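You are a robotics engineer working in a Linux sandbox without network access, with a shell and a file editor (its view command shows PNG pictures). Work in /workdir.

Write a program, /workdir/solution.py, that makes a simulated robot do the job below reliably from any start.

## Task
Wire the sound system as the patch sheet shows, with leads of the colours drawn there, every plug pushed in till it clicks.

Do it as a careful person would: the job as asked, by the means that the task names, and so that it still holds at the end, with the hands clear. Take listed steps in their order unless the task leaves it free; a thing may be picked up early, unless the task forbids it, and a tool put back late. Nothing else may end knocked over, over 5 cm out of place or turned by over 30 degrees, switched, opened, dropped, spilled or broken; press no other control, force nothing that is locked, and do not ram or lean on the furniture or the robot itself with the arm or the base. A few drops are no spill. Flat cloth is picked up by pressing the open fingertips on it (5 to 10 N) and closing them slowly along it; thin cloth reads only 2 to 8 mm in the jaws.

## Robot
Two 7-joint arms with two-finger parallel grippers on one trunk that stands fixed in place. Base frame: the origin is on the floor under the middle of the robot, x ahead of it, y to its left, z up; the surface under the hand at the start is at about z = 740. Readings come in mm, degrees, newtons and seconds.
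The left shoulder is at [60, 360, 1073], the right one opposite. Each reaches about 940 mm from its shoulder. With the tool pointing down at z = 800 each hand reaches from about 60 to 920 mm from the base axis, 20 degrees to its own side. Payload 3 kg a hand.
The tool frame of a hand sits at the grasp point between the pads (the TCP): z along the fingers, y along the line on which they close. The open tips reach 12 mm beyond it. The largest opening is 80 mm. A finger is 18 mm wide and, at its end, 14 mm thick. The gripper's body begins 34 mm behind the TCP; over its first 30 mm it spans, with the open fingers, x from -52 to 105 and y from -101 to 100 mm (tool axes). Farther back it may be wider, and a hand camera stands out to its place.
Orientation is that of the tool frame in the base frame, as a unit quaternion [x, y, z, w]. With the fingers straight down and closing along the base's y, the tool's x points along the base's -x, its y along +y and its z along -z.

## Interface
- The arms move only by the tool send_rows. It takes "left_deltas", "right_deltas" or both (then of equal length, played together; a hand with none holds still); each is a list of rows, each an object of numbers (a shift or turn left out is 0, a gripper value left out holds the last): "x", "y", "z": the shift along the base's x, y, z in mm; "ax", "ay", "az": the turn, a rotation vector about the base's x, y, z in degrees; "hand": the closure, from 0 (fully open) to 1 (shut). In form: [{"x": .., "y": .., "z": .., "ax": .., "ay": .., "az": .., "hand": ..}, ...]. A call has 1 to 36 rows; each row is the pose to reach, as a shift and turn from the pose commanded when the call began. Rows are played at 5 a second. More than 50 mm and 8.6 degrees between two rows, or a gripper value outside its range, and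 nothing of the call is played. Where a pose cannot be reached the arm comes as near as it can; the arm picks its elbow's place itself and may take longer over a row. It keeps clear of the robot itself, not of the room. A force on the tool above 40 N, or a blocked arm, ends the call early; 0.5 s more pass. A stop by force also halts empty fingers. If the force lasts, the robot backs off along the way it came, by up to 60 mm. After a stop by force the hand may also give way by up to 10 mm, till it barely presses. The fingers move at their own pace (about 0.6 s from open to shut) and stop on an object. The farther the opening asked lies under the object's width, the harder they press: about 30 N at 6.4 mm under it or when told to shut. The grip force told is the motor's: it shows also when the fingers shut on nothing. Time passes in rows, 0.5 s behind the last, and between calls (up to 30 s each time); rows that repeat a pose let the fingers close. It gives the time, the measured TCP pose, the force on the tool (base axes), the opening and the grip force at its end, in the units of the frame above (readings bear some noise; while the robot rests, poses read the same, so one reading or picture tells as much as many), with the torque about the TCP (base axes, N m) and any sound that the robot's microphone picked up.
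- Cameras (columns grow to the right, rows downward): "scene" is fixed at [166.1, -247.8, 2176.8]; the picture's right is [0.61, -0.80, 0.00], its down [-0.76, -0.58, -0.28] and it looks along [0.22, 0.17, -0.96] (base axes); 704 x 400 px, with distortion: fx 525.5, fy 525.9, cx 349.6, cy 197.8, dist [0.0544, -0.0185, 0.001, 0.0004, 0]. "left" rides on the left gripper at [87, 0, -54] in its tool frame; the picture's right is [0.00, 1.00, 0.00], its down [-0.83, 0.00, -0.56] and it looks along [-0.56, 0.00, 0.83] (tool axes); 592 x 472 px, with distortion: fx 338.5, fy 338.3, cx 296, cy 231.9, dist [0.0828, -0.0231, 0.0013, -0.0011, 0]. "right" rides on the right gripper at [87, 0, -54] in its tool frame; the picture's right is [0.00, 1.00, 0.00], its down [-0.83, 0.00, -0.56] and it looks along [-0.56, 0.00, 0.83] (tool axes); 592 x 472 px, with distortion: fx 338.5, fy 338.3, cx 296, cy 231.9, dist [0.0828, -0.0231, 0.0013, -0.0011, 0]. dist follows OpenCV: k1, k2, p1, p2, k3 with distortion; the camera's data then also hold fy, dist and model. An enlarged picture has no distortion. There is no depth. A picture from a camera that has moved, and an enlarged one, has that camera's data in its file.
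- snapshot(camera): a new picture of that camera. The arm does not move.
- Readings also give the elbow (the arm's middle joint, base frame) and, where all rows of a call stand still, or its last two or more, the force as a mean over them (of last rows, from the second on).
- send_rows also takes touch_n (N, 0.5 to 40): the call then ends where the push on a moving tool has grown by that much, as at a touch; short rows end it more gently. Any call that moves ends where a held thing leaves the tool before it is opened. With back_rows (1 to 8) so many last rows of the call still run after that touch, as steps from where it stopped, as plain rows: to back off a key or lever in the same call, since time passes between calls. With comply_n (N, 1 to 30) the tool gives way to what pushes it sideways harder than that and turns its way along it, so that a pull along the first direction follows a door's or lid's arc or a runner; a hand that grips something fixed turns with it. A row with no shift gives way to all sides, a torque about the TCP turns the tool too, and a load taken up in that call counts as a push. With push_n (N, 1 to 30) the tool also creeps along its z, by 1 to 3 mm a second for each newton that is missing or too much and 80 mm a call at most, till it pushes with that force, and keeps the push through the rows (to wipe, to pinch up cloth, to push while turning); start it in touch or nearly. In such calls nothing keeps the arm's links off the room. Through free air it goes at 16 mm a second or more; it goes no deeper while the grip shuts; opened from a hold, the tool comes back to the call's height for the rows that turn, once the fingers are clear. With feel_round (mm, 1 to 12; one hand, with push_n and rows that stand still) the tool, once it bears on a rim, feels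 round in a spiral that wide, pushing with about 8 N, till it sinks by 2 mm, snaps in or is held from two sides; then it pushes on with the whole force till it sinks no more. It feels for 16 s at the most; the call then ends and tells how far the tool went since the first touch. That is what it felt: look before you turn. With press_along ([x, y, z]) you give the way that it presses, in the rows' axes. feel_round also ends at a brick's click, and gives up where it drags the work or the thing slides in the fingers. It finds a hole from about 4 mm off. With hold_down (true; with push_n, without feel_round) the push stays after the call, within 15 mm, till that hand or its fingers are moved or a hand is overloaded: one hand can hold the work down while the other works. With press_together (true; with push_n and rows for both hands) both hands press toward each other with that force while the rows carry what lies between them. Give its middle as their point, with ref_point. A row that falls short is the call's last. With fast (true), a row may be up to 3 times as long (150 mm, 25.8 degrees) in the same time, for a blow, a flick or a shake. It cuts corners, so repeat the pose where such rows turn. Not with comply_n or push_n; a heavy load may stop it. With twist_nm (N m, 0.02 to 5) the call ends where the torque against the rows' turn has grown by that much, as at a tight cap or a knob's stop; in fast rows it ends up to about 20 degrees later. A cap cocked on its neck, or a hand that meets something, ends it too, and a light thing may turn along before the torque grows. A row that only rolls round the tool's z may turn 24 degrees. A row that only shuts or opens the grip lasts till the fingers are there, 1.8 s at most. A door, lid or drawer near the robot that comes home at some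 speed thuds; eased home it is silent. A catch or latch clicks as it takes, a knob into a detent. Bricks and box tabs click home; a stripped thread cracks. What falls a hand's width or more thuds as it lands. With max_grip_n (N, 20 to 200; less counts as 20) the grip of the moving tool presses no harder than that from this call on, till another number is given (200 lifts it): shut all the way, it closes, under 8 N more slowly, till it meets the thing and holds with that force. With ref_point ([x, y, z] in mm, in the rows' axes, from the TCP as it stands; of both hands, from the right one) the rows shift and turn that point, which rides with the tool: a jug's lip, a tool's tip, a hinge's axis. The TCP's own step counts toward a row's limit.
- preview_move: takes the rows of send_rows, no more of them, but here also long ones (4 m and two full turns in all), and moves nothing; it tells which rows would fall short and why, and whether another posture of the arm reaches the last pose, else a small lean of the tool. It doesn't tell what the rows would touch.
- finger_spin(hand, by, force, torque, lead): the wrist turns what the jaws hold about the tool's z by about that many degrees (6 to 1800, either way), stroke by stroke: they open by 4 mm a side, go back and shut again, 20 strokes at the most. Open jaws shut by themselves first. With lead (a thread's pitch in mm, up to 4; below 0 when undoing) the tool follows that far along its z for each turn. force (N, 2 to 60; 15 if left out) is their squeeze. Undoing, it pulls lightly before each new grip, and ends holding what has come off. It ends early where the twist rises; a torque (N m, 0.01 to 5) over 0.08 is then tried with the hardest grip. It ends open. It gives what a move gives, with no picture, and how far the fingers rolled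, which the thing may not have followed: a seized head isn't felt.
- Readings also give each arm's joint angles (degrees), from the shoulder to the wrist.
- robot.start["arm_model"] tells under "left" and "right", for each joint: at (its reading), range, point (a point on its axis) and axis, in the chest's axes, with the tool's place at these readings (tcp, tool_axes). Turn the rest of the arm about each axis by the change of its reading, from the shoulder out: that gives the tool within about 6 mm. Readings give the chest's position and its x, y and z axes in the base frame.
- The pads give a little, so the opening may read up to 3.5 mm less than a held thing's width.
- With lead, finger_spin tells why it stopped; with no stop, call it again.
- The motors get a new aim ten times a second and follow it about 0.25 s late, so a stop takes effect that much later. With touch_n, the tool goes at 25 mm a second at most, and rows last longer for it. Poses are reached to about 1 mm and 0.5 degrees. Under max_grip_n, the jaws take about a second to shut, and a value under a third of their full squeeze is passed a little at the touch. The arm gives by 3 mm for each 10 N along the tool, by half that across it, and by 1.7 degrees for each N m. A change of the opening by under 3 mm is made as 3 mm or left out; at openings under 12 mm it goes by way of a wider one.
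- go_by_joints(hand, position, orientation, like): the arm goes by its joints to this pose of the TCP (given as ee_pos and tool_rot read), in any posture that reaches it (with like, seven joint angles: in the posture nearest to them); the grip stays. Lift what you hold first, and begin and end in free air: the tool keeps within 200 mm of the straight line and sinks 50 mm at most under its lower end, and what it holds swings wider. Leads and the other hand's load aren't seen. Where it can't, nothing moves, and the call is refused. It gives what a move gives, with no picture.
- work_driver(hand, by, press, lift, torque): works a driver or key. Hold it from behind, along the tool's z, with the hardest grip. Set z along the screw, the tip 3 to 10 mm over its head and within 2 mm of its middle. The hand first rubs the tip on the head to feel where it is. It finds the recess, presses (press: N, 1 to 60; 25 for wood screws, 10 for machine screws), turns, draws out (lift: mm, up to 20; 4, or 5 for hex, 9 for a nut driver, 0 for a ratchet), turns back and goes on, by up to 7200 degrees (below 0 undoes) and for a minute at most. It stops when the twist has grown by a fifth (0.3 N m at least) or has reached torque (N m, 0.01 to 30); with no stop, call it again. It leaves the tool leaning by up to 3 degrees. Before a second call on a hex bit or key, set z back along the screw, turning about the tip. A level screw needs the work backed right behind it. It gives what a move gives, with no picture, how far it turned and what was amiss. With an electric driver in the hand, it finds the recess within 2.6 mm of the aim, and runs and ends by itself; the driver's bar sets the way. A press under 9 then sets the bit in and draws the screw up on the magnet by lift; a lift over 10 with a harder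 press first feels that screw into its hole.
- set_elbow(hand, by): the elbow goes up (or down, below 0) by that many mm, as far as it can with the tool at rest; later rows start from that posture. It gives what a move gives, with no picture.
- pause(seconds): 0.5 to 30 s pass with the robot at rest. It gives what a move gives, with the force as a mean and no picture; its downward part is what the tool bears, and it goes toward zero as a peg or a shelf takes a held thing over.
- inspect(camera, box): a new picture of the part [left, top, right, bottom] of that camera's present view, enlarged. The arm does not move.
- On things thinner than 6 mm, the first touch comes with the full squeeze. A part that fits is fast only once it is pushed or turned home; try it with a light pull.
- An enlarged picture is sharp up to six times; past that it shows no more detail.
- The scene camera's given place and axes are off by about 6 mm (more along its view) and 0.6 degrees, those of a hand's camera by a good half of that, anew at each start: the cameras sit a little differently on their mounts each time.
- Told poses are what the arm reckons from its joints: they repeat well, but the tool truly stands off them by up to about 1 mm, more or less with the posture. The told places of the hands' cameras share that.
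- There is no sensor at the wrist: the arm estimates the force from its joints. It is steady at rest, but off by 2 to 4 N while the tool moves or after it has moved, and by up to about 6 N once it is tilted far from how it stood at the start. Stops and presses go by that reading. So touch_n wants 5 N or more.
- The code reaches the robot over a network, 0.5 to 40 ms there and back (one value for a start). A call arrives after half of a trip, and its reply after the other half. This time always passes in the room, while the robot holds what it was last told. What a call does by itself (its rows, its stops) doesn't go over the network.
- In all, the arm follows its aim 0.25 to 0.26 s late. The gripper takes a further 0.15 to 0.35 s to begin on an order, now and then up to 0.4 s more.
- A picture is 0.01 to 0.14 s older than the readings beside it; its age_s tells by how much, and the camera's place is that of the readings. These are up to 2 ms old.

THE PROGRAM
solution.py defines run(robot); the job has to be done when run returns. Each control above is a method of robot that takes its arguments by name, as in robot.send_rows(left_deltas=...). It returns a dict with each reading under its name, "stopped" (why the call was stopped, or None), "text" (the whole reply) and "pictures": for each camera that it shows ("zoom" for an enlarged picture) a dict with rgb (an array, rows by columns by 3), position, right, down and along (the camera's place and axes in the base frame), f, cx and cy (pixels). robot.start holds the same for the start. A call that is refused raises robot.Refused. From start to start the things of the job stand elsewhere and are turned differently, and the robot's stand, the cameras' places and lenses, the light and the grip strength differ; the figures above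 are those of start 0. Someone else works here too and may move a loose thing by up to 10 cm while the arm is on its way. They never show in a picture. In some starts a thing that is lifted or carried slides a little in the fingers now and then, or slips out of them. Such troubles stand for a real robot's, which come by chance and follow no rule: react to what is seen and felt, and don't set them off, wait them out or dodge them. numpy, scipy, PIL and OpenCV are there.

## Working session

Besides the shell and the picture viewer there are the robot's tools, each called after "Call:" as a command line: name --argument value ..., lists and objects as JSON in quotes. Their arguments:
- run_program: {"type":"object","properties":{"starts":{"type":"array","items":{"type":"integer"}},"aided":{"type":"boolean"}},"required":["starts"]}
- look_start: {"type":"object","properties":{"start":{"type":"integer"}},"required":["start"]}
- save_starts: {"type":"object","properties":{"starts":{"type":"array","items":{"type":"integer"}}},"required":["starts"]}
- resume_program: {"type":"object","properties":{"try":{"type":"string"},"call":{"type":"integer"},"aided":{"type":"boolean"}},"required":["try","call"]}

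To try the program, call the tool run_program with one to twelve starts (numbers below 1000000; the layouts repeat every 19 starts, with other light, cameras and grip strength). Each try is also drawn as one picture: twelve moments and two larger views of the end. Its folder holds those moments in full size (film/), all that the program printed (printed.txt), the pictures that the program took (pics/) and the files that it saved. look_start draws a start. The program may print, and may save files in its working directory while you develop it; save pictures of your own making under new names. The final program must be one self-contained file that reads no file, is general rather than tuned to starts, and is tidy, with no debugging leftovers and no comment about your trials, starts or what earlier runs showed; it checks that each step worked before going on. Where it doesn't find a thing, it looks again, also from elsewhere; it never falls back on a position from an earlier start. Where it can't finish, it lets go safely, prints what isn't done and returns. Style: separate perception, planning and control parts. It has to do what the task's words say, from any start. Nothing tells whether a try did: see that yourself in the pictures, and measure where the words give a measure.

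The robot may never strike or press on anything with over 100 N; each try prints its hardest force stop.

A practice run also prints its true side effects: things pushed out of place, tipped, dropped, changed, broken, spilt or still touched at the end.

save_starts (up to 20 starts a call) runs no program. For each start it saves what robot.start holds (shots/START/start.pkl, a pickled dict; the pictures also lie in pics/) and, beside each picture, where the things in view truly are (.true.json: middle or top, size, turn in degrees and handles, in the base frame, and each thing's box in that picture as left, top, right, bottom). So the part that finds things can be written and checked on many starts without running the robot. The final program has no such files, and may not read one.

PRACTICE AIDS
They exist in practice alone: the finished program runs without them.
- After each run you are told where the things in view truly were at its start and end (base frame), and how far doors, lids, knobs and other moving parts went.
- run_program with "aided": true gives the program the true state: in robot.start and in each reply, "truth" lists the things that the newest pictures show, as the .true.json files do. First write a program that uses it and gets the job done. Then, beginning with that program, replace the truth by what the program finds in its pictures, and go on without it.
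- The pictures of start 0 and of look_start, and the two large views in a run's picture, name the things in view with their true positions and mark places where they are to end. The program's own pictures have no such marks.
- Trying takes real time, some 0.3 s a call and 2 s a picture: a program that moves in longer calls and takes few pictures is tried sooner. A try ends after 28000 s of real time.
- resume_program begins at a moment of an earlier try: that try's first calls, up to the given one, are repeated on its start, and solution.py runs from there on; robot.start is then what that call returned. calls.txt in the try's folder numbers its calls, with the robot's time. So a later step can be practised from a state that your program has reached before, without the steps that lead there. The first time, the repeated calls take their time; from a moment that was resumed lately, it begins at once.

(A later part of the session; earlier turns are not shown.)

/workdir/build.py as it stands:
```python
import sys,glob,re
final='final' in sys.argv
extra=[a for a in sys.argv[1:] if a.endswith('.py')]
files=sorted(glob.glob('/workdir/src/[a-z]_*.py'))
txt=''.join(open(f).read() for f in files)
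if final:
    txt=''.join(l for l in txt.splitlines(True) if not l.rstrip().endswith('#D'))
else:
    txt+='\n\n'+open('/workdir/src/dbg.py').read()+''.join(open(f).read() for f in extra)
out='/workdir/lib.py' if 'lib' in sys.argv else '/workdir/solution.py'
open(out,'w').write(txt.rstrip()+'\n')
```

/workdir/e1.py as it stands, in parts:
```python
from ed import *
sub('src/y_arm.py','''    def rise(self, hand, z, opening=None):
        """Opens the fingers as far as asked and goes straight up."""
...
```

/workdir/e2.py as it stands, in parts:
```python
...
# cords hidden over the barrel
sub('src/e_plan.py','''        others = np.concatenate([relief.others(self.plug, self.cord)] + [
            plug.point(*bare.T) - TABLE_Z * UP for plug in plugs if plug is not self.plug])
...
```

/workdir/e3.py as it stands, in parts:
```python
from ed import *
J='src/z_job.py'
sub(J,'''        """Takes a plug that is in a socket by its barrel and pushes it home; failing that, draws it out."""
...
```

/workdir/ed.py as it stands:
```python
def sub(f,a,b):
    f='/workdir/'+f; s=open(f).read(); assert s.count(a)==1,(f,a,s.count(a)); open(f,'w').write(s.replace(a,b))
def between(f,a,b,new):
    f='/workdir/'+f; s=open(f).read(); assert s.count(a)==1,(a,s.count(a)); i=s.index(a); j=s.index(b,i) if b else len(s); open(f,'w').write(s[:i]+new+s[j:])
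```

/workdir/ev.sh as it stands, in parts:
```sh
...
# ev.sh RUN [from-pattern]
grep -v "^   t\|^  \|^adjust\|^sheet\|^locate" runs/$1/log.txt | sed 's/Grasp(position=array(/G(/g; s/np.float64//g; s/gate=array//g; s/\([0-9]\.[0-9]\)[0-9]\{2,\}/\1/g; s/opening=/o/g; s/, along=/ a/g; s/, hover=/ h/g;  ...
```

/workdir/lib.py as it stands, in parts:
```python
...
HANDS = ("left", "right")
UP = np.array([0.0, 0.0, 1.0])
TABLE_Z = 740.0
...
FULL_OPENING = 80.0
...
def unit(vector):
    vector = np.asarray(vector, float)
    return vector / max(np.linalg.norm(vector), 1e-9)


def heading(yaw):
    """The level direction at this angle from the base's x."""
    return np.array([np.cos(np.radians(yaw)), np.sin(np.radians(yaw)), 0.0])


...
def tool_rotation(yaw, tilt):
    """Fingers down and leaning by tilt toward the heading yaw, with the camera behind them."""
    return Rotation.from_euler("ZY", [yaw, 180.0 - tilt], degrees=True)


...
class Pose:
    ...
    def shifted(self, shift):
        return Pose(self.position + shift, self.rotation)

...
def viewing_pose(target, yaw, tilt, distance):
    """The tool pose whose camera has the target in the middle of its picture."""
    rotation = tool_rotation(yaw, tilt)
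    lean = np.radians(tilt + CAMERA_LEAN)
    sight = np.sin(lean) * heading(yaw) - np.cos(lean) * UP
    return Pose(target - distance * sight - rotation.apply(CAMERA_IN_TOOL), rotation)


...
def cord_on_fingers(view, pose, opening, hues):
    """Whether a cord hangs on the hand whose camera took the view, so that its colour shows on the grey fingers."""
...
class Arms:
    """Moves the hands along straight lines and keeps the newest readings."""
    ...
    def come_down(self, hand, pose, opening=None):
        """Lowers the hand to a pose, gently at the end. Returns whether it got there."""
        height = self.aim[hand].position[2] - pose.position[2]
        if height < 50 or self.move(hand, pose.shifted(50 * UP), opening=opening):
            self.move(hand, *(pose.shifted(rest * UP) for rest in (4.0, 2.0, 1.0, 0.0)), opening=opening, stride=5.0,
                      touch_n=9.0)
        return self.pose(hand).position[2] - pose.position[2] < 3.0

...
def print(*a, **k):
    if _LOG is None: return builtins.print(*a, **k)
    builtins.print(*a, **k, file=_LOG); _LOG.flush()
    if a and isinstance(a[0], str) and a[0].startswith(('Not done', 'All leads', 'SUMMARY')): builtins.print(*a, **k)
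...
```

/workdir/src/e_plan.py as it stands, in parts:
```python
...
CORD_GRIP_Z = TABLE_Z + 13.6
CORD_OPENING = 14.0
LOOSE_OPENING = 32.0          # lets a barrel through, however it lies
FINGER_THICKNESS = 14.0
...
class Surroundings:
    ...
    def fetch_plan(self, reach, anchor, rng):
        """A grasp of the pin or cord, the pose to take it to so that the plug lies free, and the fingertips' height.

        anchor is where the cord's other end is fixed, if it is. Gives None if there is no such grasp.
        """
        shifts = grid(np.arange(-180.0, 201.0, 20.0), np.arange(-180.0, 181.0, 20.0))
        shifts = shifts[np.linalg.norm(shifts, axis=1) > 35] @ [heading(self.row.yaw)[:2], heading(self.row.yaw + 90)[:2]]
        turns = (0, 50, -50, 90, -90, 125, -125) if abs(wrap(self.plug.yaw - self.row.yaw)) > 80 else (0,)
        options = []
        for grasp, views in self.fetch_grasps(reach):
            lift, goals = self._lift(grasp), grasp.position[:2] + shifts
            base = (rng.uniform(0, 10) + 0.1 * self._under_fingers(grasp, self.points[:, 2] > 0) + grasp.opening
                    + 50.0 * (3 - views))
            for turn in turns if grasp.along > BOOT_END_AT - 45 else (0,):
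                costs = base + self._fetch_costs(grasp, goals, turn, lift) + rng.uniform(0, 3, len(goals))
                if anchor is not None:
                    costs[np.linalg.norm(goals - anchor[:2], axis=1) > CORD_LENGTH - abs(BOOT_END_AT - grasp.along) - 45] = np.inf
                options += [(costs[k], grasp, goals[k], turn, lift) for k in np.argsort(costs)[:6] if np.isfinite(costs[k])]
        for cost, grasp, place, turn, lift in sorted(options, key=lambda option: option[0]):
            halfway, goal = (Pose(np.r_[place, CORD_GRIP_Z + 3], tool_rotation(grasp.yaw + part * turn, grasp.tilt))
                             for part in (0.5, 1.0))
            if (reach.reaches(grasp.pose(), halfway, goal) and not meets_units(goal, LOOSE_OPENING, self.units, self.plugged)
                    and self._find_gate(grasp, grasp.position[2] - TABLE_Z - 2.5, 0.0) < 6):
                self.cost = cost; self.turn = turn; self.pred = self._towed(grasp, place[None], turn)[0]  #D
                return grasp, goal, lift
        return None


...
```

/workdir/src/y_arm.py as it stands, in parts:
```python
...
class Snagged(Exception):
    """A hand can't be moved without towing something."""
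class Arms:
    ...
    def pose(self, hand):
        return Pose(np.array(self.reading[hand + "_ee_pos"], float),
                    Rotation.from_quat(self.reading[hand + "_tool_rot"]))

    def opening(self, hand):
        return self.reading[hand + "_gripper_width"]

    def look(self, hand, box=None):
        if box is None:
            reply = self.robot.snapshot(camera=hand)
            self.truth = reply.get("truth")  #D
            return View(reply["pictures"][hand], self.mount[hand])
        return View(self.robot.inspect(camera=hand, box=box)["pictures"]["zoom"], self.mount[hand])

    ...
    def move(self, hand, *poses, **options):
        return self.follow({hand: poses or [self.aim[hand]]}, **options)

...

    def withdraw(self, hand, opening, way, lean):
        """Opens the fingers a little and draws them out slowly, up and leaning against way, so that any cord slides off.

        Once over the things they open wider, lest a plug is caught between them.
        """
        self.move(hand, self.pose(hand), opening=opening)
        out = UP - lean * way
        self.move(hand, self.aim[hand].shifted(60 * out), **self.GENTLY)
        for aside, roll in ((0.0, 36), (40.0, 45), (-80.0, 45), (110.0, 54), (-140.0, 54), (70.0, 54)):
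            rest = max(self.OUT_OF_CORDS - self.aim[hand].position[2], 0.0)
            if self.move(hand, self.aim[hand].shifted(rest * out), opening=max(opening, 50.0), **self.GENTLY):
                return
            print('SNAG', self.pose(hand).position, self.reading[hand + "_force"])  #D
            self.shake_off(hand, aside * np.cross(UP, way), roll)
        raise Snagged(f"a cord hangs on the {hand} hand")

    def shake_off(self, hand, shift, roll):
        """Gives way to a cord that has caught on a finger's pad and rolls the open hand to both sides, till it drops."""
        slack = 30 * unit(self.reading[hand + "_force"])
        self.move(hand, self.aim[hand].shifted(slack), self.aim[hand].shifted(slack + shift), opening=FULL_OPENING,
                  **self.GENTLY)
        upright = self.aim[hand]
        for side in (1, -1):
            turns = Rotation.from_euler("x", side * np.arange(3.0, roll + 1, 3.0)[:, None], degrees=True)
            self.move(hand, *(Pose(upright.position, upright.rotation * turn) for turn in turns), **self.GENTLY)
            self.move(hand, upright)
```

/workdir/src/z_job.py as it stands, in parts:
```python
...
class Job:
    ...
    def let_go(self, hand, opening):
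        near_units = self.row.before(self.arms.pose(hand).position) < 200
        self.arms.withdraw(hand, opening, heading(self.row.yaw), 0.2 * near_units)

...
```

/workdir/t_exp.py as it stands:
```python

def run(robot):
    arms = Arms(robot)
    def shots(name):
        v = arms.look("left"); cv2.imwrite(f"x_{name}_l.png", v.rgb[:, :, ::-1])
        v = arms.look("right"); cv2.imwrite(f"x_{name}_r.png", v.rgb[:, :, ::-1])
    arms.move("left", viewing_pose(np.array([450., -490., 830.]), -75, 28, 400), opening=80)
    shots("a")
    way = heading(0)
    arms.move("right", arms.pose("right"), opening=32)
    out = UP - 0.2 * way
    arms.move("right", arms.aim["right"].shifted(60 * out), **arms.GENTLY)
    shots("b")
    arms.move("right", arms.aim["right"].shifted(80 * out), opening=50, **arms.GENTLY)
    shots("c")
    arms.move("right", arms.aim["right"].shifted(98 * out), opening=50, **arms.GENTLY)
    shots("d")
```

```bash
cd /workdir && python3 - <<'E'
from ed import *
between('src/y_arm.py','    def withdraw(self','        upright = self.aim[hand]','''    def withdraw(self, hand, opening, way, lean, hues):
        """Opens the fingers a little and draws them out slowly, up and leaning against way, till they are free of cords.

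        Once over the things they open wider, lest a plug is caught between them.
        """
        self.move(hand, self.pose(hand), opening=opening)
        out = UP - lean * way
        self.move(hand, self.aim[hand].shifted(60 * out), **self.GENTLY)
        for aside, roll in ((0.0, 36), (40.0, 45), (-80.0, 45), (110.0, 54), (-140.0, 54), (70.0, 54)):
            rest = max(self.OUT_OF_CORDS - self.aim[hand].position[2], 0.0)
            if not self.move(hand, self.aim[hand].shifted(rest * out), opening=max(opening, 50.0), **self.GENTLY):
                slack = 30 * unit(self.reading[hand + "_force"])
            elif cord_on_fingers(self.look(hand), self.pose(hand), self.opening(hand), hues):
                slack = -100 * out
            else:
                print('   free', cord_on_fingers.stat)  #D
                return
            print('SNAG', self.pose(hand).position, self.reading[hand + "_force"], slack)  #D
            self.shake_off(hand, slack, aside * np.cross(UP, way), roll)
        raise Snagged(f"a cord hangs on the {hand} hand")

    def shake_off(self, hand, slack, shift, roll):
        """Gives slack to a cord that has caught on a finger's pad and rolls the open hand to both sides, till it drops."""
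        self.move(hand, self.aim[hand].shifted(slack), self.aim[hand].shifted(slack + shift), opening=FULL_OPENING,
                  **self.GENTLY)
''')
sub('src/z_job.py','heading(self.row.yaw), 0.2 * near_units)','heading(self.row.yaw), 0.2 * near_units, self.sheet.hues)')
E
sed -n '/def withdraw/,$p' src/y_arm.py
for r in 026_start129 013_start99 016_start110 016_start113; do echo $r; grep -B9 "heard: thud" runs/$r/log.txt | grep "^   t" | sed 's/ j\[[^]]*\]//; s/ r\[[^]]*\]//; s/ e\[[^]]*\]//' | cut -c1-110; done
```

```text
    def withdraw(self, hand, opening, way, lean, hues):
        """Opens the fingers a little and draws them out slowly, up and leaning against way, till they are free of cords.

        Once over the things they open wider, lest a plug is caught between them.
        """
        self.move(hand, self.pose(hand), opening=opening)
        out = UP - lean * way
        self.move(hand, self.aim[hand].shifted(60 * out), **self.GENTLY)
        for aside, roll in ((0.0, 36), (40.0, 45), (-80.0, 45), (110.0, 54), (-140.0, 54), (70.0, 54)):
            rest = max(self.OUT_OF_CORDS - self.aim[hand].position[2], 0.0)
            if not self.move(hand, self.aim[hand].shifted(rest * out), opening=max(opening, 50.0), **self.GENTLY):
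                slack = 30 * unit(self.reading[hand + "_force"])
            elif cord_on_fingers(self.look(hand), self.pose(hand), self.opening(hand), hues):
                slack = -100 * out
            else:
                print('   free', cord_on_fingers.stat)  #D
                return
            print('SNAG', self.pose(hand).position, self.reading[hand + "_force"], slack)  #D
            self.shake_off(hand, slack, aside * np.cross(UP, way), roll)
        raise Snagged(f"a cord hangs on the {hand} hand")

    def shake_off(self, hand, slack, shift, roll):
        """Gives slack to a cord that has caught on a finger's pad and rolls the open hand to both sides, till it drops."""
        self.move(hand, self.aim[hand].shifted(slack), self.aim[hand].shifted(slack + shift), opening=FULL_OPENING,
                  **self.GENTLY)
        upright = self.aim[hand]
        for side in (1, -1):
            turns = Rotation.from_euler("x", side * np.arange(3.0, roll + 1, 3.0)[:, None], degrees=True)
            self.move(hand, *(Pose(upright.position, upright.rotation * turn) for turn in turns), **self.GENTLY)
            self.move(hand, upright)


026_start129
   t575.9 r n10 [ 489.6 -367.2  872. ] F[0.3, -0.8, 0.9] w14.1  
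   t576.7 r n1 [ 489.6 -367.2  831. ] F[0.5, -0.2, 1.1] w14.1  
   t579.8 r n13 [ 489.6 -367.2  781. ] F[-0.2, -0.5, 2.8] w14.1 {'touch_n': 9.0} 
   t580.9 r n1 [ 489.6 -367.2  781. ] F[-0.2, -0.6, 2.8] w3.9  
   t588.2 r n34 [ 369.8 -467.4  790. ] F[-0.2, 0.7, 1.2] w3.9 {'touch_n': 12.0} 
   t590.5 r n9 [ 369.8 -467.4  756.6] F[-0.9, 0.6, 1.0] w3.9 {'touch_n': 9.0} 
   t591.7 r n1 [ 369.9 -467.3  756.2] F[-0.8, 0.8, 0.9] w31.9  
   t594.6 r n6 [ 369.9 -467.3  816.2] F[-0.6, 0.2, -0.7] w31.9 {'touch_n': 7.0} 
   t602.4 r n18 [ 369.9 -467.3  995. ] F[-0.2, -0.1, -1.9] w50.0 {'touch_n': 7.0} 
   t604.9 r n10 [ 479.7 -429.4 1069.1] F[0.7, 0.2, 0.3] w79.9  ['heard: thud']
013_start99
   t500.4 r n8 [ 459.9 -510.1 1072.9] F[0.4, -0.5, 0.4] w80.0  
   t503.5 l n13 [412.8  21.7 872. ] F[-0.2, 0.6, 0.3] w13.6  
   t505.2 l n2 [412.8  21.7 811.5] F[-0.1, 0.5, -0.2] w13.6  
   t508.3 l n13 [412.8  21.7 761.5] F[0.3, 0.1, 1.2] w13.6 {'touch_n': 9.0} 
   t509.4 l n1 [412.8  21.7 761.5] F[0.2, 0.2, 1.1] w4.1  
   t516.5 l n33 [472.7 121.8 803. ] F[-0.3, 0.4, -0.5] w4.1 {'touch_n': 12.0} 
   t519.5 l n12 [472.7 121.8 756.6] F[1.3, 1.3, 3.3] w4.1 {'touch_n': 9.0} 
   t520.6 l n1 [472.7 121.8 756.6] F[-0.4, 1.6, 1.9] w18.0  
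   t521.7 l n3 [472.7 121.8 872. ] F[-1.4, 0.0, -0.9] w18.3  
   t523.8 l n8 [ 431.1  -95.6 1069.1] F[0.9, 1.7, -1.1] w80.0  ['heard: thud']
016_start110
   t803.9 r n1 [ 601.5 -399.2  792.4] F[-1.5, 0.0, 0.1] w15.0  
   t806.4 r n10 [ 563.5 -400.4  791.4] F[-0.7, -0.8, -1.1] w15.0  ['heard: pop']
   t807.7 r n4 [ 547.6 -401.1  790.6] F[-1.5, -0.2, -2.2] w15.0  
   t808.4 r n1 [ 547.6 -401.1  822. ] F[-0.6, 0.2, -2.8] w15.0  
   t809.4 r n2 [ 514.9 -403.1  822. ] F[-3.3, 0.0, -1.2] w15.0  
   t810.1 r n1 [ 514.9 -403.1  805.5] F[-3.1, -0.2, -1.9] w15.0  
   t813.2 r n13 [ 514.9 -403.1  755.5] F[-0.6, -0.3, -0.2] w15.0 {'touch_n': 9.0} 
   t814.4 r n1 [ 514.6 -402.3  755.5] F[-2.7, -0.4, -1.8] w25.0  
   t824.7 r n25 [ 466.7 -402.4  995. ] F[-0.6, 0.7, -2.4] w25.0 {'touch_n': 7.0} ['heard: thud']
   t826.4 r n6 [ 480.1 -369.6 1069.1] F[-2.0, 0.4, -0.9] w79.7  ['heard: thud, thud']
   t911.2 r n6 [ 502.9 -308.4  872. ] F[-2.0, -1.2, 0.0] w13.8  
   t912.2 r n2 [ 502.9 -308.4  806. ] F[-1.2, -1.1, -1.2] w13.8  
   t915.3 r n13 [ 502.9 -308.4  756. ] F[-2.6, -1.6, -0.7] w13.8 {'touch_n': 9.0} 
   t916.4 r n1 [ 502.9 -308.4  756. ] F[-2.7, -1.7, -0.7] w3.8  
   t921.5 r n23 [ 402.8 -288.6  765. ] F[-1.9, 0.3, -0.5] w3.8 {'touch_n': 12.0} 
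   t922.9 r n4 [ 402.8 -288.6  756.6] F[-2.0, -0.3, -0.9] w3.8 {'touch_n': 9.0} 
   t924.1 r n1 [ 403.1 -288.6  757. ] F[-1.6, -0.2, -0.6] w17.9  
   t934.4 r n25 [ 355.5 -288.7  995. ] F[-3.2, -0.6, -1.9] w17.9 {'touch_n': 7.0} 
   t936.1 r n6 [ 480.1 -339.7 1069.1] F[-3.7, -1.9, -0.1] w79.7  ['heard: thud']
016_start113
   t252.2 l n6 [619.8 139.  872. ] F[1.3, -1.9, 0.3] w13.9  
   t253.1 l n2 [619.8 139.  805.5] F[-0.4, -1.8, 0.2] w13.9  
   t256.2 l n13 [619.8 139.  755.5] F[-2.1, 0.0, 2.2] w13.9 {'touch_n': 9.0} 
   t257.3 l n1 [619.8 139.  755.5] F[-0.9, -0.8, 1.6] w4.1  
   t264.1 l n31 [519.8 159.1 803. ] F[0.9, -1.4, 0.0] w4.1 {'touch_n': 12.0} 
   t267.0 l n12 [519.8 159.1 756.6] F[-1.1, -0.2, 0.8] w4.1 {'touch_n': 9.0} 
   t268.2 l n1 [519.5 159.  756.6] F[-1.1, -0.1, 0.9] w18.0  
   t278.5 l n25 [471.8 159.  995. ] F[0.6, -1.0, 0.0] w18.0 {'touch_n': 7.0} 
   t280.0 l n5 [ 581.8  118.6 1069.1] F[-1.5, -0.8, -0.7] w79.6  ['heard: thud']
```

```bash
cd /workdir && cat > mkrel.py <<'E'
import sys,subprocess
z=sys.argv[1]
open('t_exp.py','w').write(f'''

def run(robot):
    arms = Arms(robot)
    hand = min(HANDS, key=lambda h: arms.pose(h).position[2])
    p = arms.pose(hand)
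    if {z}: arms.come_down(hand, Pose(np.r_[p.position[:2], {z}], p.rotation))
    arms.withdraw(hand, 32.0, heading(0), 0.2 * (p.position[0] > 440), [140., 48., 277.])
    arms.move(hand, viewing_pose(np.r_[p.position[:2], TABLE_Z], 0, -25, 420), opening=80)
    cv2.imwrite("x_end.png", arms.look(hand).rgb[:, :, ::-1])
    for l in open("log.txt"): builtins.print(l[:150].rstrip())
''')
subprocess.run(['python3','build.py','t_exp.py'])
E
python3 mkrel.py 0; grep " 588.2 s" runs/026_start129/calls.txt; grep -n "^SNAG\|^FETCH" runs/019_start125/log.txt | cut -c1-150; grep -B8 -m1 "^SNAG" runs/019_start125/log.txt | cut -c1-120
```

```text
276 588.2 s send_rows
202:FETCH (Grasp(position=array([582.83,  58.47, 774.  ]), yaw=42.312966052495, tilt=4.0, opening=14.0, along=-61.0, hover=0.0, gate=array([0., 0., 0.
223:FETCH (Grasp(position=array([587.88,  64.21, 780.  ]), yaw=37.51684423601142, tilt=4.0, opening=14.0, along=-53.0, hover=0.0, gate=array([0., 0., 
253:FETCH (Grasp(position=array([588.17,  64.35, 779.5 ]), yaw=37.562700373761345, tilt=4.0, opening=14.0, along=-53.0, hover=0.0, gate=array([0., 0.,
271:FETCH (Grasp(position=array([559.12,  36.98, 754.5 ]), yaw=39.663251786218524, tilt=4.0, opening=14.0, along=-101.0, hover=0.0, gate=array([0., 0.
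282:SNAG [470.5  22.9 854.1] [6.9, 2.9, -3.4]
285:SNAG [473.2  58.9 856.2] [4.9, -1.7, -1.4]
288:SNAG [473.7 -18.4 861.9] [6.5, 6.2, -3.5]
291:SNAG [475.2   4.2 871.8] [7.9, -0.6, -3.2]
294:SNAG [474.9  -5.2 873.9] [7.1, 3.0, -4.8]
   t557.1 r n14 [559.1  37.  872. ] e[-0.7  0.2 -0.6] r[0.4 0.2 0.4] F[0.8, 0.6, 0.7] w13.5 j[31, 29, 7, 111, -5, 36, 2]
   t558.2 r n2 [559.1  37.  804.5] e[-0.8  0.1 -0.7] r[0.4 0.2 0.4] F[0.4, 1.5, 1.0] w13.5 j[32, 37, 6, 110, -6, 30, 3] 
   t561.4 r n13 [559.1  37.  754.5] e[-0.8  0.4 -1. ] r[0.3 0.1 0.4] F[0.0, 1.1, 1.5] w13.5 j[33, 43, 5, 108, -7, 25, 3]
   t562.9 r n1 [559.1  37.  754.5] e[-0.8  0.4 -1.1] r[0.3 0.1 0.4] F[-0.1, 1.0, 1.5] w4.0 j[33, 43, 5, 108, -7, 25, 3] 
   t568.1 r n27 [439.1  16.9 763.5] e[28.7  5.3 -0.1] r[0.4 0.2 0.5] F[6.1, 2.5, 1.0] w4.0 j[38, 33, 4, 126, -7, 17, 8] 
   t569.4 r n1 [467.8  22.2 763.4] e[1.1 0.7 0.1] r[0. 0. 0.] F[1.6, 0.7, 0.0] w32.0 j[38, 33, 4, 126, -7, 17, 8]  
   t572.3 r n6 [467.8  22.2 823.4] e[ 2.   0.2 -1. ] r[-0.  -0.   0.1] F[4.6, 2.6, -0.9] w32.2 j[37, 25, 6, 128, -5, 24,
   t574.5 r n18 [467.8  22.2 995. ] e[   2.7    0.7 -140.9] r[0.3 0.4 0.3] F[6.9, 2.9, -3.4] w50.8 j[36, 21, 7, 128, -4,
SNAG [470.5  22.9 854.1] [6.9, 2.9, -3.4]
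```

Call:
resume_program --try "027_start148" --call 298

```text
start 148: the program ran to its end; ended at 732 s after 34 calls; force stops 0; side effects: none; picture: runs/029_start148/film.png
truly, at the start (base frame, mm): jack lead middle [433.0, 254.0, 745.0]; jack plug middle [565.0, 307.0, 748.0], turned -80.0 degrees; jack plug middle [574.0, 239.0, 748.0], turned -81.0 degrees; jack lead middle [393.0, 187.0, 745.0]; jack plug middle [534.0, 184.0, 748.0], turned -106.0 degrees; jack plug middle [519.0, 115.0, 748.0], turned -106.0 degrees; jack lead middle [399.0, 43.0, 743.0]; jack plug middle [541.0, 37.0, 748.0], turned -106.0 degrees; jack plug middle [522.0, -28.0, 748.0], turned -106.0 degrees; jack lead middle [418.0, -119.0, 743.0]; jack plug middle [560.0, -123.0, 748.0], turned -105.0 degrees; jack plug middle [542.0, -188.0, 748.0], turned -105.0 degrees; jack lead middle [393.0, -238.0, 746.0]; jack plug middle [523.0, -226.0, 750.0], turned 103.0 degrees; jack plug middle [517.0, -297.0, 748.0], turned 60.0 degrees; jack lead middle [390.0, -364.0, 743.0]
truly, at the end (base frame, mm): jack lead middle [499.0, 182.0, 766.0]; jack plug middle [634.0, 250.0, 786.0], turned -90.0 degrees; jack plug middle [634.0, 128.0, 786.0], turned -90.0 degrees; jack lead middle [509.0, 121.0, 765.0]; jack plug middle [634.0, 205.0, 786.0], turned -90.0 degrees; jack plug middle [634.0, 83.0, 786.0], turned -90.0 degrees; jack lead middle [506.0, -67.0, 766.0]; jack plug middle [634.0, 38.0, 786.0], turned -90.0 degrees; jack plug middle [634.0, -175.0, 786.0], turned -90.0 degrees; jack lead middle [507.0, -114.0, 764.0]; jack plug middle [634.0, -7.0, 786.0], turned -90.0 degrees; jack plug middle [634.0, -220.0, 786.0], turned -90.0 degrees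; jack lead middle [479.0, -392.0, 764.0]; jack plug middle [619.0, -399.0, 786.0], turned 93.0 degrees; jack plug middle [476.0, -525.0, 748.0], turned -12.0 degrees; jack lead middle [390.0, -370.0, 743.0]
.8, -0.5, 0.4] w79.9 j[-6, -9, -11, 161, -4, 23, 0]
   t675.5 r n15 [ 431.5 -465.   895. ] e[0.1 0.9 0.2] r[ 0.   0.2 -0.1] F[-4.2, 1.1, -1.4] w79.9 j[1, 1, -33, 150, 55, 58, -62] {'touch_n': 7.0}
   t677.4 r n6 [ 431.5 -465.   895. ] e[ 0.3  0.3 -0.5] r[-0.1  0.5 -0.1] F[-1.1, -0.5, 0.1] w79.9 j[-5, -9, -11, 161, -4, 24, 1]
   t682.0 r n11 [ 411.5 -465.   995. ] e[-0.4  0.5 -0.2] r[-0.2  0.  -0.1] F[-2.2, 0.4, -2.4] w49.7 j[-6, -29, -11, 160, -8, 44, 3] {'touch_n': 7.0}
SNAG [ 411.1 -464.5  994.8] [-2.2, 0.4, -2.4] [  20.   -0. -100.]
   t689.8 r n19 [ 431.5 -545.   895. ] e[-0.1  0.  -0.5] r[-0.1  0.2 -0.1] F[-2.6, 1.8, 0.9] w79.9 j[-7, -4, -20, 156, -2, 24, -12] {'touch_n': 7.0}
   t693.3 r n15 [ 431.5 -545.   895. ] e[-0.2  0.4 -0.2] r[-0.   0.1 -0.5] F[-2.1, -0.3, -1.4] w79.9 j[-8, 1, -5, 150, -67, 50, 57] {'touch_n': 7.0}
   t695.0 r n6 [ 431.5 -545.   895. ] e[-0.4  0.  -0.9] r[-0.1  0.  -0.5] F[-1.7, 0.2, -0.8] w79.9 j[-8, -4, -19, 156, -1, 24, -12]
   t698.6 r n15 [ 431.5 -545.   895. ] e[ 0.1 -0.2  0. ] r[-0.1  0.1 -0.2] F[-1.9, 0.9, -0.6] w79.9 j[-12, 8, -29, 140, 50, 66, -65] {'touch_n': 7.0}
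   t700.3 r n6 [ 431.5 -545.   895. ] e[-0.2 -0.2 -0.9] r[-0.1  0.1 -0.3] F[-1.7, 0.9, 0.4] w79.9 j[-8, -4, -19, 156, -1, 24, -12]
   t704.9 r n11 [ 411.5 -545.   995. ] e[-0.5  0.  -0.9] r[-0.1  0.  -0.5] F[0.0, -0.2, -2.5] w49.7 j[-12, -23, -17, 155, -8, 43, -8] {'touch_n': 7.0}
SNAG [ 411.  -545.   994.1] [0.0, -0.2, -2.5] [  20.   -0. -100.]
   t713.9 r n22 [ 431.5 -435.   895. ] e[-0.2  0.5 -0.3] r[-0.2  0.  -0.5] F[-2.1, -1.6, 0.4] w79.9 j[-3, -10, -9, 163, -5, 23, 6] {'touch_n': 7.0}
   t718.0 r n18 [ 431.5 -435.   895. ] e[0.2 0.4 0.1] r[-0.3 -0.4  0.1] F[-0.4, -0.4, 0.0] w79.9 j[-5, 4, 14, 148, -57, 67, 68] {'touch_n': 7.0}
   t719.9 r n7 [ 431.5 -435.   895. ] e[ 0.  -0.1 -0.1] r[ 0.1 -0.2 -0.3] F[-0.9, 1.5, -1.2] w79.9 j[-4, -10, -8, 163, -3, 23, 5]
   t724.0 r n18 [ 431.5 -435.   895. ] e[-0.3  0.2 -0.4] r[-0.2  0.4 -0.3] F[-1.3, 0.3, 1.0] w79.9 j[5, 4, -36, 150, 62, 66, -67] {'touch_n': 7.0}
   t726.2 r n7 [ 431.5 -435.   895. ] e[-0.1  0.  -0.3] r[-0.2  0.1 -0.2] F[-0.9, -0.4, 0.9] w79.9 j[-4, -10, -9, 163, -4, 23, 6]  ['heard: thud']
   t730.8 r n11 [ 411.5 -435.   995. ] e[-0.4  0.1 -0.4] r[-0.1  0.  -0.2] F[-1.4, 2.0, -1.8] w49.7 j[-3, -30, -10, 161, -7, 44, 7] {'touch_n': 7.0}
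   free (0, 0.22250229120254517)
   t732.3 r n5 [ 449.4 -505.  1069.1] e[-0.8  0.9 -0.3] r[-0.2 -0.  -0.1] F[-3.6, 1.2, 0.1] w79.9 j[-2, -8, -14, 125, -9, 87, -13]
```

```bash
cd /workdir && python3 mkrel.py 784
```

```text
(no output)
```

Call:
resume_program --try "027_start148" --call 297

```text
start 148: the program ran to its end; ended at 642 s after 7 calls; force stops 0; side effects: none; picture: runs/030_start148/film.png
truly, at the start (base frame, mm): jack lead middle [433.0, 254.0, 745.0]; jack plug middle [565.0, 307.0, 748.0], turned -80.0 degrees; jack plug middle [574.0, 239.0, 748.0], turned -81.0 degrees; jack lead middle [393.0, 187.0, 745.0]; jack plug middle [534.0, 184.0, 748.0], turned -106.0 degrees; jack plug middle [519.0, 115.0, 748.0], turned -106.0 degrees; jack lead middle [399.0, 43.0, 743.0]; jack plug middle [541.0, 37.0, 748.0], turned -106.0 degrees; jack plug middle [522.0, -28.0, 748.0], turned -106.0 degrees; jack lead middle [418.0, -119.0, 743.0]; jack plug middle [560.0, -123.0, 748.0], turned -105.0 degrees; jack plug middle [542.0, -188.0, 748.0], turned -105.0 degrees; jack lead middle [393.0, -238.0, 746.0]; jack plug middle [523.0, -226.0, 750.0], turned 103.0 degrees; jack plug middle [517.0, -297.0, 748.0], turned 60.0 degrees; jack lead middle [390.0, -364.0, 743.0]
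truly, at the end (base frame, mm): jack lead middle [499.0, 182.0, 766.0]; jack plug middle [634.0, 250.0, 786.0], turned -90.0 degrees; jack plug middle [634.0, 128.0, 786.0], turned -90.0 degrees; jack lead middle [509.0, 121.0, 765.0]; jack plug middle [634.0, 205.0, 786.0], turned -90.0 degrees; jack plug middle [634.0, 83.0, 786.0], turned -90.0 degrees; jack lead middle [506.0, -67.0, 766.0]; jack plug middle [634.0, 38.0, 786.0], turned -90.0 degrees; jack plug middle [634.0, -175.0, 786.0], turned -90.0 degrees; jack lead middle [507.0, -114.0, 764.0]; jack plug middle [634.0, -7.0, 786.0], turned -90.0 degrees; jack plug middle [634.0, -220.0, 786.0], turned -90.0 degrees; jack lead middle [472.0, -421.0, 764.0]; jack plug middle [619.0, -399.0, 786.0], turned 93.0 degrees; jack plug middle [493.0, -556.0, 748.0], turned 5.0 degrees; jack lead middle [391.0, -367.0, 743.0]
   t629.0 r n6 [ 458.9 -505.   784. ] e[ 0.   0.1 -0.2] r[-0.1  0.  -0. ] F[-1.3, -0.6, -0.3] w3.7 j[-12, 18, -5, 152, 16, 6, -19] {'touch_n': 9.0}
   t630.2 r n1 [ 458.9 -504.9  783.8] e[0.1 0.1 0.4] r[-0.  -0.1  0. ] F[-1.8, -0.8, -0.2] w31.9 j[-12, 18, -5, 152, 16, 6, -19]
   t633.2 r n7 [ 446.9 -504.9  843.8] e[-0.2  0.4 -0.1] r[-0.  -0.1  0.1] F[-0.8, 0.0, 0.3] w31.9 j[-6, 5, -13, 156, 6, 15, -12] {'touch_n': 7.0}
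   t639.9 r n16 [ 416.7 -504.9  995. ] e[0.  0.3 0.6] r[-0.4  0.3  0.1] F[-2.5, 0.4, -0.3] w49.7 j[-8, -25, -15, 157, -9, 44, -2] {'touch_n': 7.0}
   free (0, 0.2060737907886505)
   t641.5 r n5 [ 449.2 -505.  1069.1] e[0.5 0.9 0.7] r[-0.4 -0.2 -0. ] F[-4.3, -1.4, -1.1] w79.9 j[-3, -8, -13, 125, -9, 87, -13]
```

Call:
resume_program --try "026_start129" --call 276

```text
start 129: the program ran to its end; ended at 603 s after 7 calls; force stops 0; side effects: none; picture: runs/031_start129/film.png
truly, at the start (base frame, mm): jack lead middle [433.0, 254.0, 745.0]; jack plug middle [565.0, 307.0, 748.0], turned -80.0 degrees; jack plug middle [574.0, 239.0, 748.0], turned -81.0 degrees; jack lead middle [393.0, 187.0, 745.0]; jack plug middle [534.0, 184.0, 748.0], turned -106.0 degrees; jack plug middle [519.0, 115.0, 748.0], turned -106.0 degrees; jack lead middle [399.0, 43.0, 743.0]; jack plug middle [541.0, 37.0, 748.0], turned -106.0 degrees; jack plug middle [522.0, -28.0, 748.0], turned -106.0 degrees; jack lead middle [418.0, -119.0, 743.0]; jack plug middle [560.0, -123.0, 748.0], turned -105.0 degrees; jack plug middle [542.0, -188.0, 748.0], turned -105.0 degrees; jack lead middle [393.0, -238.0, 746.0]; jack plug middle [523.0, -226.0, 750.0], turned 103.0 degrees; jack plug middle [517.0, -297.0, 748.0], turned 60.0 degrees; jack lead middle [390.0, -364.0, 743.0]
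truly, at the end (base frame, mm): jack lead middle [499.0, 183.0, 765.0]; jack plug middle [634.0, 250.0, 786.0], turned -90.0 degrees; jack plug middle [634.0, 128.0, 786.0], turned -90.0 degrees; jack lead middle [510.0, 121.0, 766.0]; jack plug middle [634.0, 205.0, 786.0], turned -90.0 degrees; jack plug middle [634.0, 83.0, 786.0], turned -90.0 degrees; jack lead middle [506.0, -68.0, 765.0]; jack plug middle [634.0, 38.0, 786.0], turned -90.0 degrees; jack plug middle [634.0, -174.0, 786.0], turned -90.0 degrees; jack lead middle [506.0, -114.0, 764.0]; jack plug middle [634.0, -7.0, 786.0], turned -90.0 degrees; jack plug middle [634.0, -219.0, 786.0], turned -90.0 degrees; jack lead middle [474.0, -410.0, 763.0]; jack plug middle [619.0, -399.0, 786.0], turned 93.0 degrees; jack plug middle [452.0, -556.0, 748.0], turned -12.0 degrees; jack lead middle [385.0, -383.0, 743.0]
   t589.5 r n4 [ 370.4 -467.4  784. ] e[-0.1  0.1 -0.5] r[-0.1 -0.1  0.2] F[-0.4, 0.5, 1.4] w3.9 j[-31, 12, 0, 163, -56, 3, 84] {'touch_n': 9.0}
   t590.7 r n1 [ 370.3 -467.3  783.5] e[ 0.  -0.1 -0.4] r[-0.1  0.1 -0.2] F[0.5, -0.3, 0.1] w31.9 j[-30, 12, 0, 163, -57, 2, 84]
   t593.8 r n6 [ 370.3 -467.3  843.5] e[-0.2 -0.2  0.2] r[-0.1 -0.1 -0.1] F[-0.9, -0.4, -0.9] w31.9 j[-42, -6, 24, 171, -1, 12, 42] {'touch_n': 7.0}
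   t600.3 r n16 [ 370.3 -467.3  995. ] e[-0.2  0.2  0. ] r[-0.1 -0.1 -0.1] F[-0.5, -0.4, -0.7] w49.8 j[-32, -37, 15, 166, 9, 48, 34] {'touch_n': 7.0}
   free (0, 0.07037263363599777)
   t602.8 r n9 [ 360.7 -467.4 1069.1] e[-0.3 -0.2 -0.6] r[ 0.2 -0.  -0. ] F[1.1, 0.9, -1.3] w79.9 j[-22, -25, 6, 142, -4, 87, -16]
```

```bash
cd /workdir && python3 - <<'E'
from ed import *
sub('src/y_arm.py','''                slack = -100 * out
''','''                slack, roll = -90 * out, 66
''')
sub('src/e_plan.py','''CORD_OPENING = 14.0
''','''CORD_DROP_Z = TABLE_Z + 40.0  # a cord that is let go lower down may spring up onto a finger's pad
CORD_OPENING = 14.0
''')
sub('src/e_plan.py','''            halfway, goal = (Pose(np.r_[place, CORD_GRIP_Z + 3], tool_rotation(grasp.yaw + part * turn, grasp.tilt))
                             for part in (0.5, 1.0))
''','''            z = CORD_GRIP_Z + 3 if grasp.along > 0 else max(CORD_DROP_Z, grasp.position[2])
            halfway, goal = (Pose(np.r_[place, z], tool_rotation(grasp.yaw + part * turn, grasp.tilt)) for part in (0.5, 1.0))
''')
E
python3 mkrel.py 0; sed -i 's/for l in open("log.txt"): builtins.print(l\[:150\].rstrip())/for l in open("log.txt"): builtins.print(l[:40].rstrip(), l[-25:].rstrip()) if "thud" in l or l[3] != "t" else 0/' t_exp.py && python3 build.py t_exp.py
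```

```text
(no output)
```

Call:
resume_program --try "027_start148" --call 298

```text
start 148: the program ran to its end; ended at 667 s after 13 calls; force stops 0; side effects: none; picture: runs/032_start148/film.png
truly, at the start (base frame, mm): jack lead middle [433.0, 254.0, 745.0]; jack plug middle [565.0, 307.0, 748.0], turned -80.0 degrees; jack plug middle [574.0, 239.0, 748.0], turned -81.0 degrees; jack lead middle [393.0, 187.0, 745.0]; jack plug middle [534.0, 184.0, 748.0], turned -106.0 degrees; jack plug middle [519.0, 115.0, 748.0], turned -106.0 degrees; jack lead middle [399.0, 43.0, 743.0]; jack plug middle [541.0, 37.0, 748.0], turned -106.0 degrees; jack plug middle [522.0, -28.0, 748.0], turned -106.0 degrees; jack lead middle [418.0, -119.0, 743.0]; jack plug middle [560.0, -123.0, 748.0], turned -105.0 degrees; jack plug middle [542.0, -188.0, 748.0], turned -105.0 degrees; jack lead middle [393.0, -238.0, 746.0]; jack plug middle [523.0, -226.0, 750.0], turned 103.0 degrees; jack plug middle [517.0, -297.0, 748.0], turned 60.0 degrees; jack lead middle [390.0, -364.0, 743.0]
truly, at the end (base frame, mm): jack lead middle [499.0, 182.0, 766.0]; jack plug middle [634.0, 250.0, 786.0], turned -90.0 degrees; jack plug middle [634.0, 128.0, 786.0], turned -90.0 degrees; jack lead middle [509.0, 121.0, 765.0]; jack plug middle [634.0, 205.0, 786.0], turned -90.0 degrees; jack plug middle [634.0, 83.0, 786.0], turned -90.0 degrees; jack lead middle [506.0, -67.0, 766.0]; jack plug middle [634.0, 38.0, 786.0], turned -90.0 degrees; jack plug middle [634.0, -175.0, 786.0], turned -90.0 degrees; jack lead middle [507.0, -114.0, 764.0]; jack plug middle [634.0, -7.0, 786.0], turned -90.0 degrees; jack plug middle [634.0, -220.0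, 786.0], turned -90.0 degrees; jack lead middle [477.0, -407.0, 762.0]; jack plug middle [619.0, -399.0, 786.0], turned 93.0 degrees; jack plug middle [488.0, -545.0, 748.0], turned -1.0 degrees; jack lead middle [390.0, -370.0, 743.0]
SNAG [ 411.  -505.   994.2] [-3.0, 1.0, , -1.7] [ 18.  -0. -90.]
   t658.9 r n22 [ 429.5 -505.   905. ] e n': 7.0} ['heard: thud']
   free (0, 0.22559113800525665) (0, 0.22559113800525665)
```

Call:
resume_program --try "026_start129" --call 277

```text
start 129: the program ran to its end; ended at 650 s after 20 calls; force stops 0; side effects: none; picture: runs/033_start129/film.png
truly, at the start (base frame, mm): jack lead middle [433.0, 254.0, 745.0]; jack plug middle [565.0, 307.0, 748.0], turned -80.0 degrees; jack plug middle [574.0, 239.0, 748.0], turned -81.0 degrees; jack lead middle [393.0, 187.0, 745.0]; jack plug middle [534.0, 184.0, 748.0], turned -106.0 degrees; jack plug middle [519.0, 115.0, 748.0], turned -106.0 degrees; jack lead middle [399.0, 43.0, 743.0]; jack plug middle [541.0, 37.0, 748.0], turned -106.0 degrees; jack plug middle [522.0, -28.0, 748.0], turned -106.0 degrees; jack lead middle [418.0, -119.0, 743.0]; jack plug middle [560.0, -123.0, 748.0], turned -105.0 degrees; jack plug middle [542.0, -188.0, 748.0], turned -105.0 degrees; jack lead middle [393.0, -238.0, 746.0]; jack plug middle [523.0, -226.0, 750.0], turned 103.0 degrees; jack plug middle [517.0, -297.0, 748.0], turned 60.0 degrees; jack lead middle [390.0, -364.0, 743.0]
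truly, at the end (base frame, mm): jack lead middle [499.0, 183.0, 765.0]; jack plug middle [634.0, 250.0, 786.0], turned -90.0 degrees; jack lead middle [510.0, 121.0, 766.0]; jack plug middle [634.0, 205.0, 786.0], turned -90.0 degrees; jack lead middle [506.0, -68.0, 765.0]; jack lead middle [506.0, -114.0, 764.0]; jack plug middle [634.0, -219.0, 786.0], turned -90.0 degrees; jack lead middle [476.0, -373.0, 763.0]; jack plug middle [619.0, -399.0, 786.0], turned 93.0 degrees; jack plug middle [410.0, -481.0, 748.0], turned -39.0 degrees; jack lead middle [385.0, -383.0, 743.0]; jack plug middle [519.0, -426.0, 748.0], turned -116.0 degrees; jack plug middle [503.0, -453.0, 748.0], turned -111.0 degrees; bass amplifier middle [701.0, -395.0, 784.0], turned -87.0 degrees
SNAG [ 369.9 -467.6  994.9] [-0.6, 0.1, , -1.0] [ -0.  -0. -90.]
SNAG [ 370.1 -466.9  995.2] [-0.5, -0.2, 2, 0.2] [ -0.  -0. -90.]
   free (0, 0.15927547216415405) (0, 0.15927547216415405)
```

```bash
cd /workdir && for r in runs/026_* runs/027_*; do grep -H "^TRACK\|^PUSH.*False" $r/log.txt | sed 's/np.float64//; s/array//; s/runs.02._//; s/.log.txt//' | cut -c1-110; done; grep -n "^PUSH (1, 5)" -B22 runs/026_start129/log.txt | sed 's/ j\[[^]]*\]//' | cut -c1-170 | tail -14
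```

```text
start127:PUSH (3, 2) False False [-52.7  37.2  29.1] [ 0.03 -2.1   0.57]
start128:TRACK 0 (([13.16, -2.33,  0.  ]), (3.0))
start128:TRACK 0 (([5., 7., 0.]), (-3.75))
start129:TRACK 1 (([-5.7 , -9.19,  0.  ]), (2.75))
start130:TRACK 0 (([10.99, -1.07,  0.  ]), (0.25))
start136:TRACK 3 (([ 1.97, -2.05,  0.  ]), (0.75))
start138:TRACK 0 (([ 8.  , -1.12,  0.  ]), (0.75))
start139:TRACK 0 (([15.  , -1.23,  0.  ]), (0.75))
start141:TRACK 0 (([ 8.19, -0.99,  0.  ]), (1.5))
start141:TRACK 0 (([ 8.85, 14.1 ,  0.  ]), (-6.5))
start142:TRACK 0 (([10.01, -1.96,  0.  ]), (2.0))
start143:TRACK 0 (([2.97, 3.03, 0.  ]), (-1.5))
start143:PUSH (1, 4) False False [ -52.6 -137.7   31.1] [-0.03 -1.26  0.23]
start145:TRACK 0 (([3., 0., 0.]), (0.25))
start145:TRACK 1 None
start145:TRACK 1 None
start145:TRACK 1 None
start148:PUSH (1, 4) False False [-34.3  -4.   -0.5] [-0.    0.98 -0.25]
start148:TRACK 1 (([-20.16,  -4.24,   0.  ]), (-1.25))
start148:TRACK 1 (([12.3 , -6.45,  0.  ]), (4.25))
start148:TRACK 3 (([-33.17, -54.77,   0.  ]), (18.5))
start148:TRACK 3 (([28.09,  2.81,  0.  ]), (7.75))
start148:TRACK 1 (([-3.9 , -1.33,  0.  ]), (1.5))
334-   t747.4 r n13 [ 380.8 -366.8  957.8] e[ 0.5  0.1 -0.8] r[-0.4  0.  -0. ] F[-0.2, -2.0, -0.9] w79.8  
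335-   t749.5 r n8 [ 467.9 -431.7  975.9] e[ 0.3 -0.  -0.1] r[ 0.1  0.1 -0. ] F[1.0, 0.7, 0.9] w79.8  
336-CLOSE 38 []
337-GRASP 0 True [ 1.9 -0.2  0. ] -1 1.71 0 Grasp(position=array([ 479.23, -442.04,  754.5 ]), yaw=-18.799999999999955, tilt=12, opening=28, along=-2, hover=0.0, gate=arr
338-   t753.9 r n9 [ 588.9 -108.4  904.4] e[0.5 0.7 0.2] r[-0.1  0.2 -0.2] F[-0.8, -0.7, 1.2] w79.8  
339-locate (1, 5) [5] [-0.6  1.   0. ] 2.6
340-   t756.7 r n9 [ 479.2 -442.   872. ] e[ 0.1 -0.1 -0.1] r[-0.3 -0.  -0.2] F[-1.6, 0.4, 0.2] w28.0  
341-   t757.6 r n2 [ 479.2 -442.   804.5] e[ 0.4  0.  -0.5] r[-0.3  0.1 -0.1] F[-1.9, 0.3, 0.8] w28.0  
342-   t760.8 r n13 [ 479.2 -442.   754.5] e[ 0.4  0.1 -0.1] r[-0.3  0.1 -0.1] F[-2.1, -0.2, 1.6] w28.0 {'touch_n': 9.0} 
343-   t761.9 r n1 [ 479.2 -442.   754.5] e[ 0.4  0.1 -0.2] r[-0.3  0.1 -0.1] F[-2.2, -0.2, 1.5] w14.7  
344-   t779.0 r n30 [ 565.5 -109.5  822. ] e[ 0.4 -0.2 -0.8] r[-0.1  0.1 -0.3] F[-1.7, -0.6, 0.5] w14.7 {'touch_n': 12.0} 
345-   t781.1 r n4 [ 582.5 -108.7  791.5] e[ 0.5  0.1 -0.5] r[-0.1 -0.1 -0.3] F[-3.0, -0.7, 0.7] w14.6 {'touch_n': 12.0} 
346-   t787.9 r n4 [ 582.5 -108.7  791.5] e[38.1  2.6  0.9] r[-0.7  3.6 -0.2] F[-2.7, 1.6, 2.4] w14.8 {'push_n': 25.0, 'feel_round': 4.0} ['the right tool went since the 
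347:PUSH (1, 5) True True [3.1 1.  0.9] [-0.03 -0.52 -0.36]
```

```bash
cd /workdir && grep -n "^   top\|^TRACK\|^SEATS" runs/027_start145/log.txt | cut -c1-200; cat src/b_row.py | sed -n '/def unit_top/,$p'; ls runs/027_start145/*seat*
```

```text
146:   top 0.89
147:TRACK 0 (array([3., 0., 0.]), np.float64(0.25))
151:   top 0.3
152:TRACK 1 None
154:   top 0.31
155:TRACK 1 None
158:   top 0.3
159:TRACK 1 None
161:   top 0.95
163:SEATS {(0, 2): [4.8, -1.0], (0, 1): [3.8, -1.0], (1, 1): [1.0, -0.5]}
379:   top 0.95
383:   top 0.96
393:   top 0.96
397:   top 0.97
400:SEATS {(0, 2): [-0.7, -0.0], (0, 1): [-0.5, 1.0], (1, 1): [0.5, -0.0], (1, 0): [0.0, -0.0], (1, 3): [1.0, -0.0], (1, 2): [1.0, -1.0], (1, 4): [1.5, -2.0], (1, 5): [1.5, -1.0], (2, 1): [0.8, -1.0],
def unit_top(view, box, margin=0):
    """The print on the front part of a unit's top, laid flat at 1 mm, with that much more round it."""
    half = round(box.half_width()) - 4 + margin
    corner = box.front().point(half, margin - 4, UNIT_HEIGHT)
    image, seen = view.flatten(corner, heading(box.yaw), -heading(box.yaw + 90), (70 + 2 * margin, 2 * half + 1))
    near, wide = (cv2.GaussianBlur(image.astype(np.float32).mean(-1), (0, 0), blur) for blur in (1.0, 4.0))
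    return (near - wide) / (wide + 20) * ndimage.minimum_filter(seen, 9)


def find_top(view, box, top):
    """The unit moved to where its top, as unit_top gave it, shows now. None if it doesn't show."""
    for reach, turns in ((120, np.arange(-30.0, 30.1, 2.0)), (5, np.arange(-2.0, 2.1, 0.25))):
        options = []
        for yaw in box.yaw + turns:
            around = unit_top(view, replace(box, yaw=yaw), reach)
            _, match, _, (column, row) = cv2.minMaxLoc(cv2.matchTemplate(around, top, cv2.TM_CCORR_NORMED))
            shift = (row - reach) * heading(yaw) - (column - reach) * heading(yaw + 90)
            options.append((match, replace(box, middle=box.middle + shift, yaw=yaw)))
        match, box = max(options, key=lambda option: option[0])
    print('   top', round(match, 2))  #D
    return box if match > 0.5 else None


def table_depth(view, row):
    """How far the table reaches before the row, or as far as the picture shows it."""
    corner = row.point(row.left(view.position) + 300, 200)
    image, seen = view.flatten(corner, -2 * heading(row.yaw), -2 * heading(row.yaw + 90), (200, 300))
    pale = ((balanced(image, seen).min(-1) > 0.55) & seen).sum(1) > 0.4 * seen.sum(1) + 10
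    return 200.0 + 2.0 * np.argmin(np.r_[pale, False])


runs/027_start145/d014_seat.pkl
runs/027_start145/d015_seat.pkl
runs/027_start145/d043_seat.pkl
runs/027_start145/d044_seat.pkl
runs/027_start145/d045_seat.pkl
runs/027_start145/d046_seat.pkl
```

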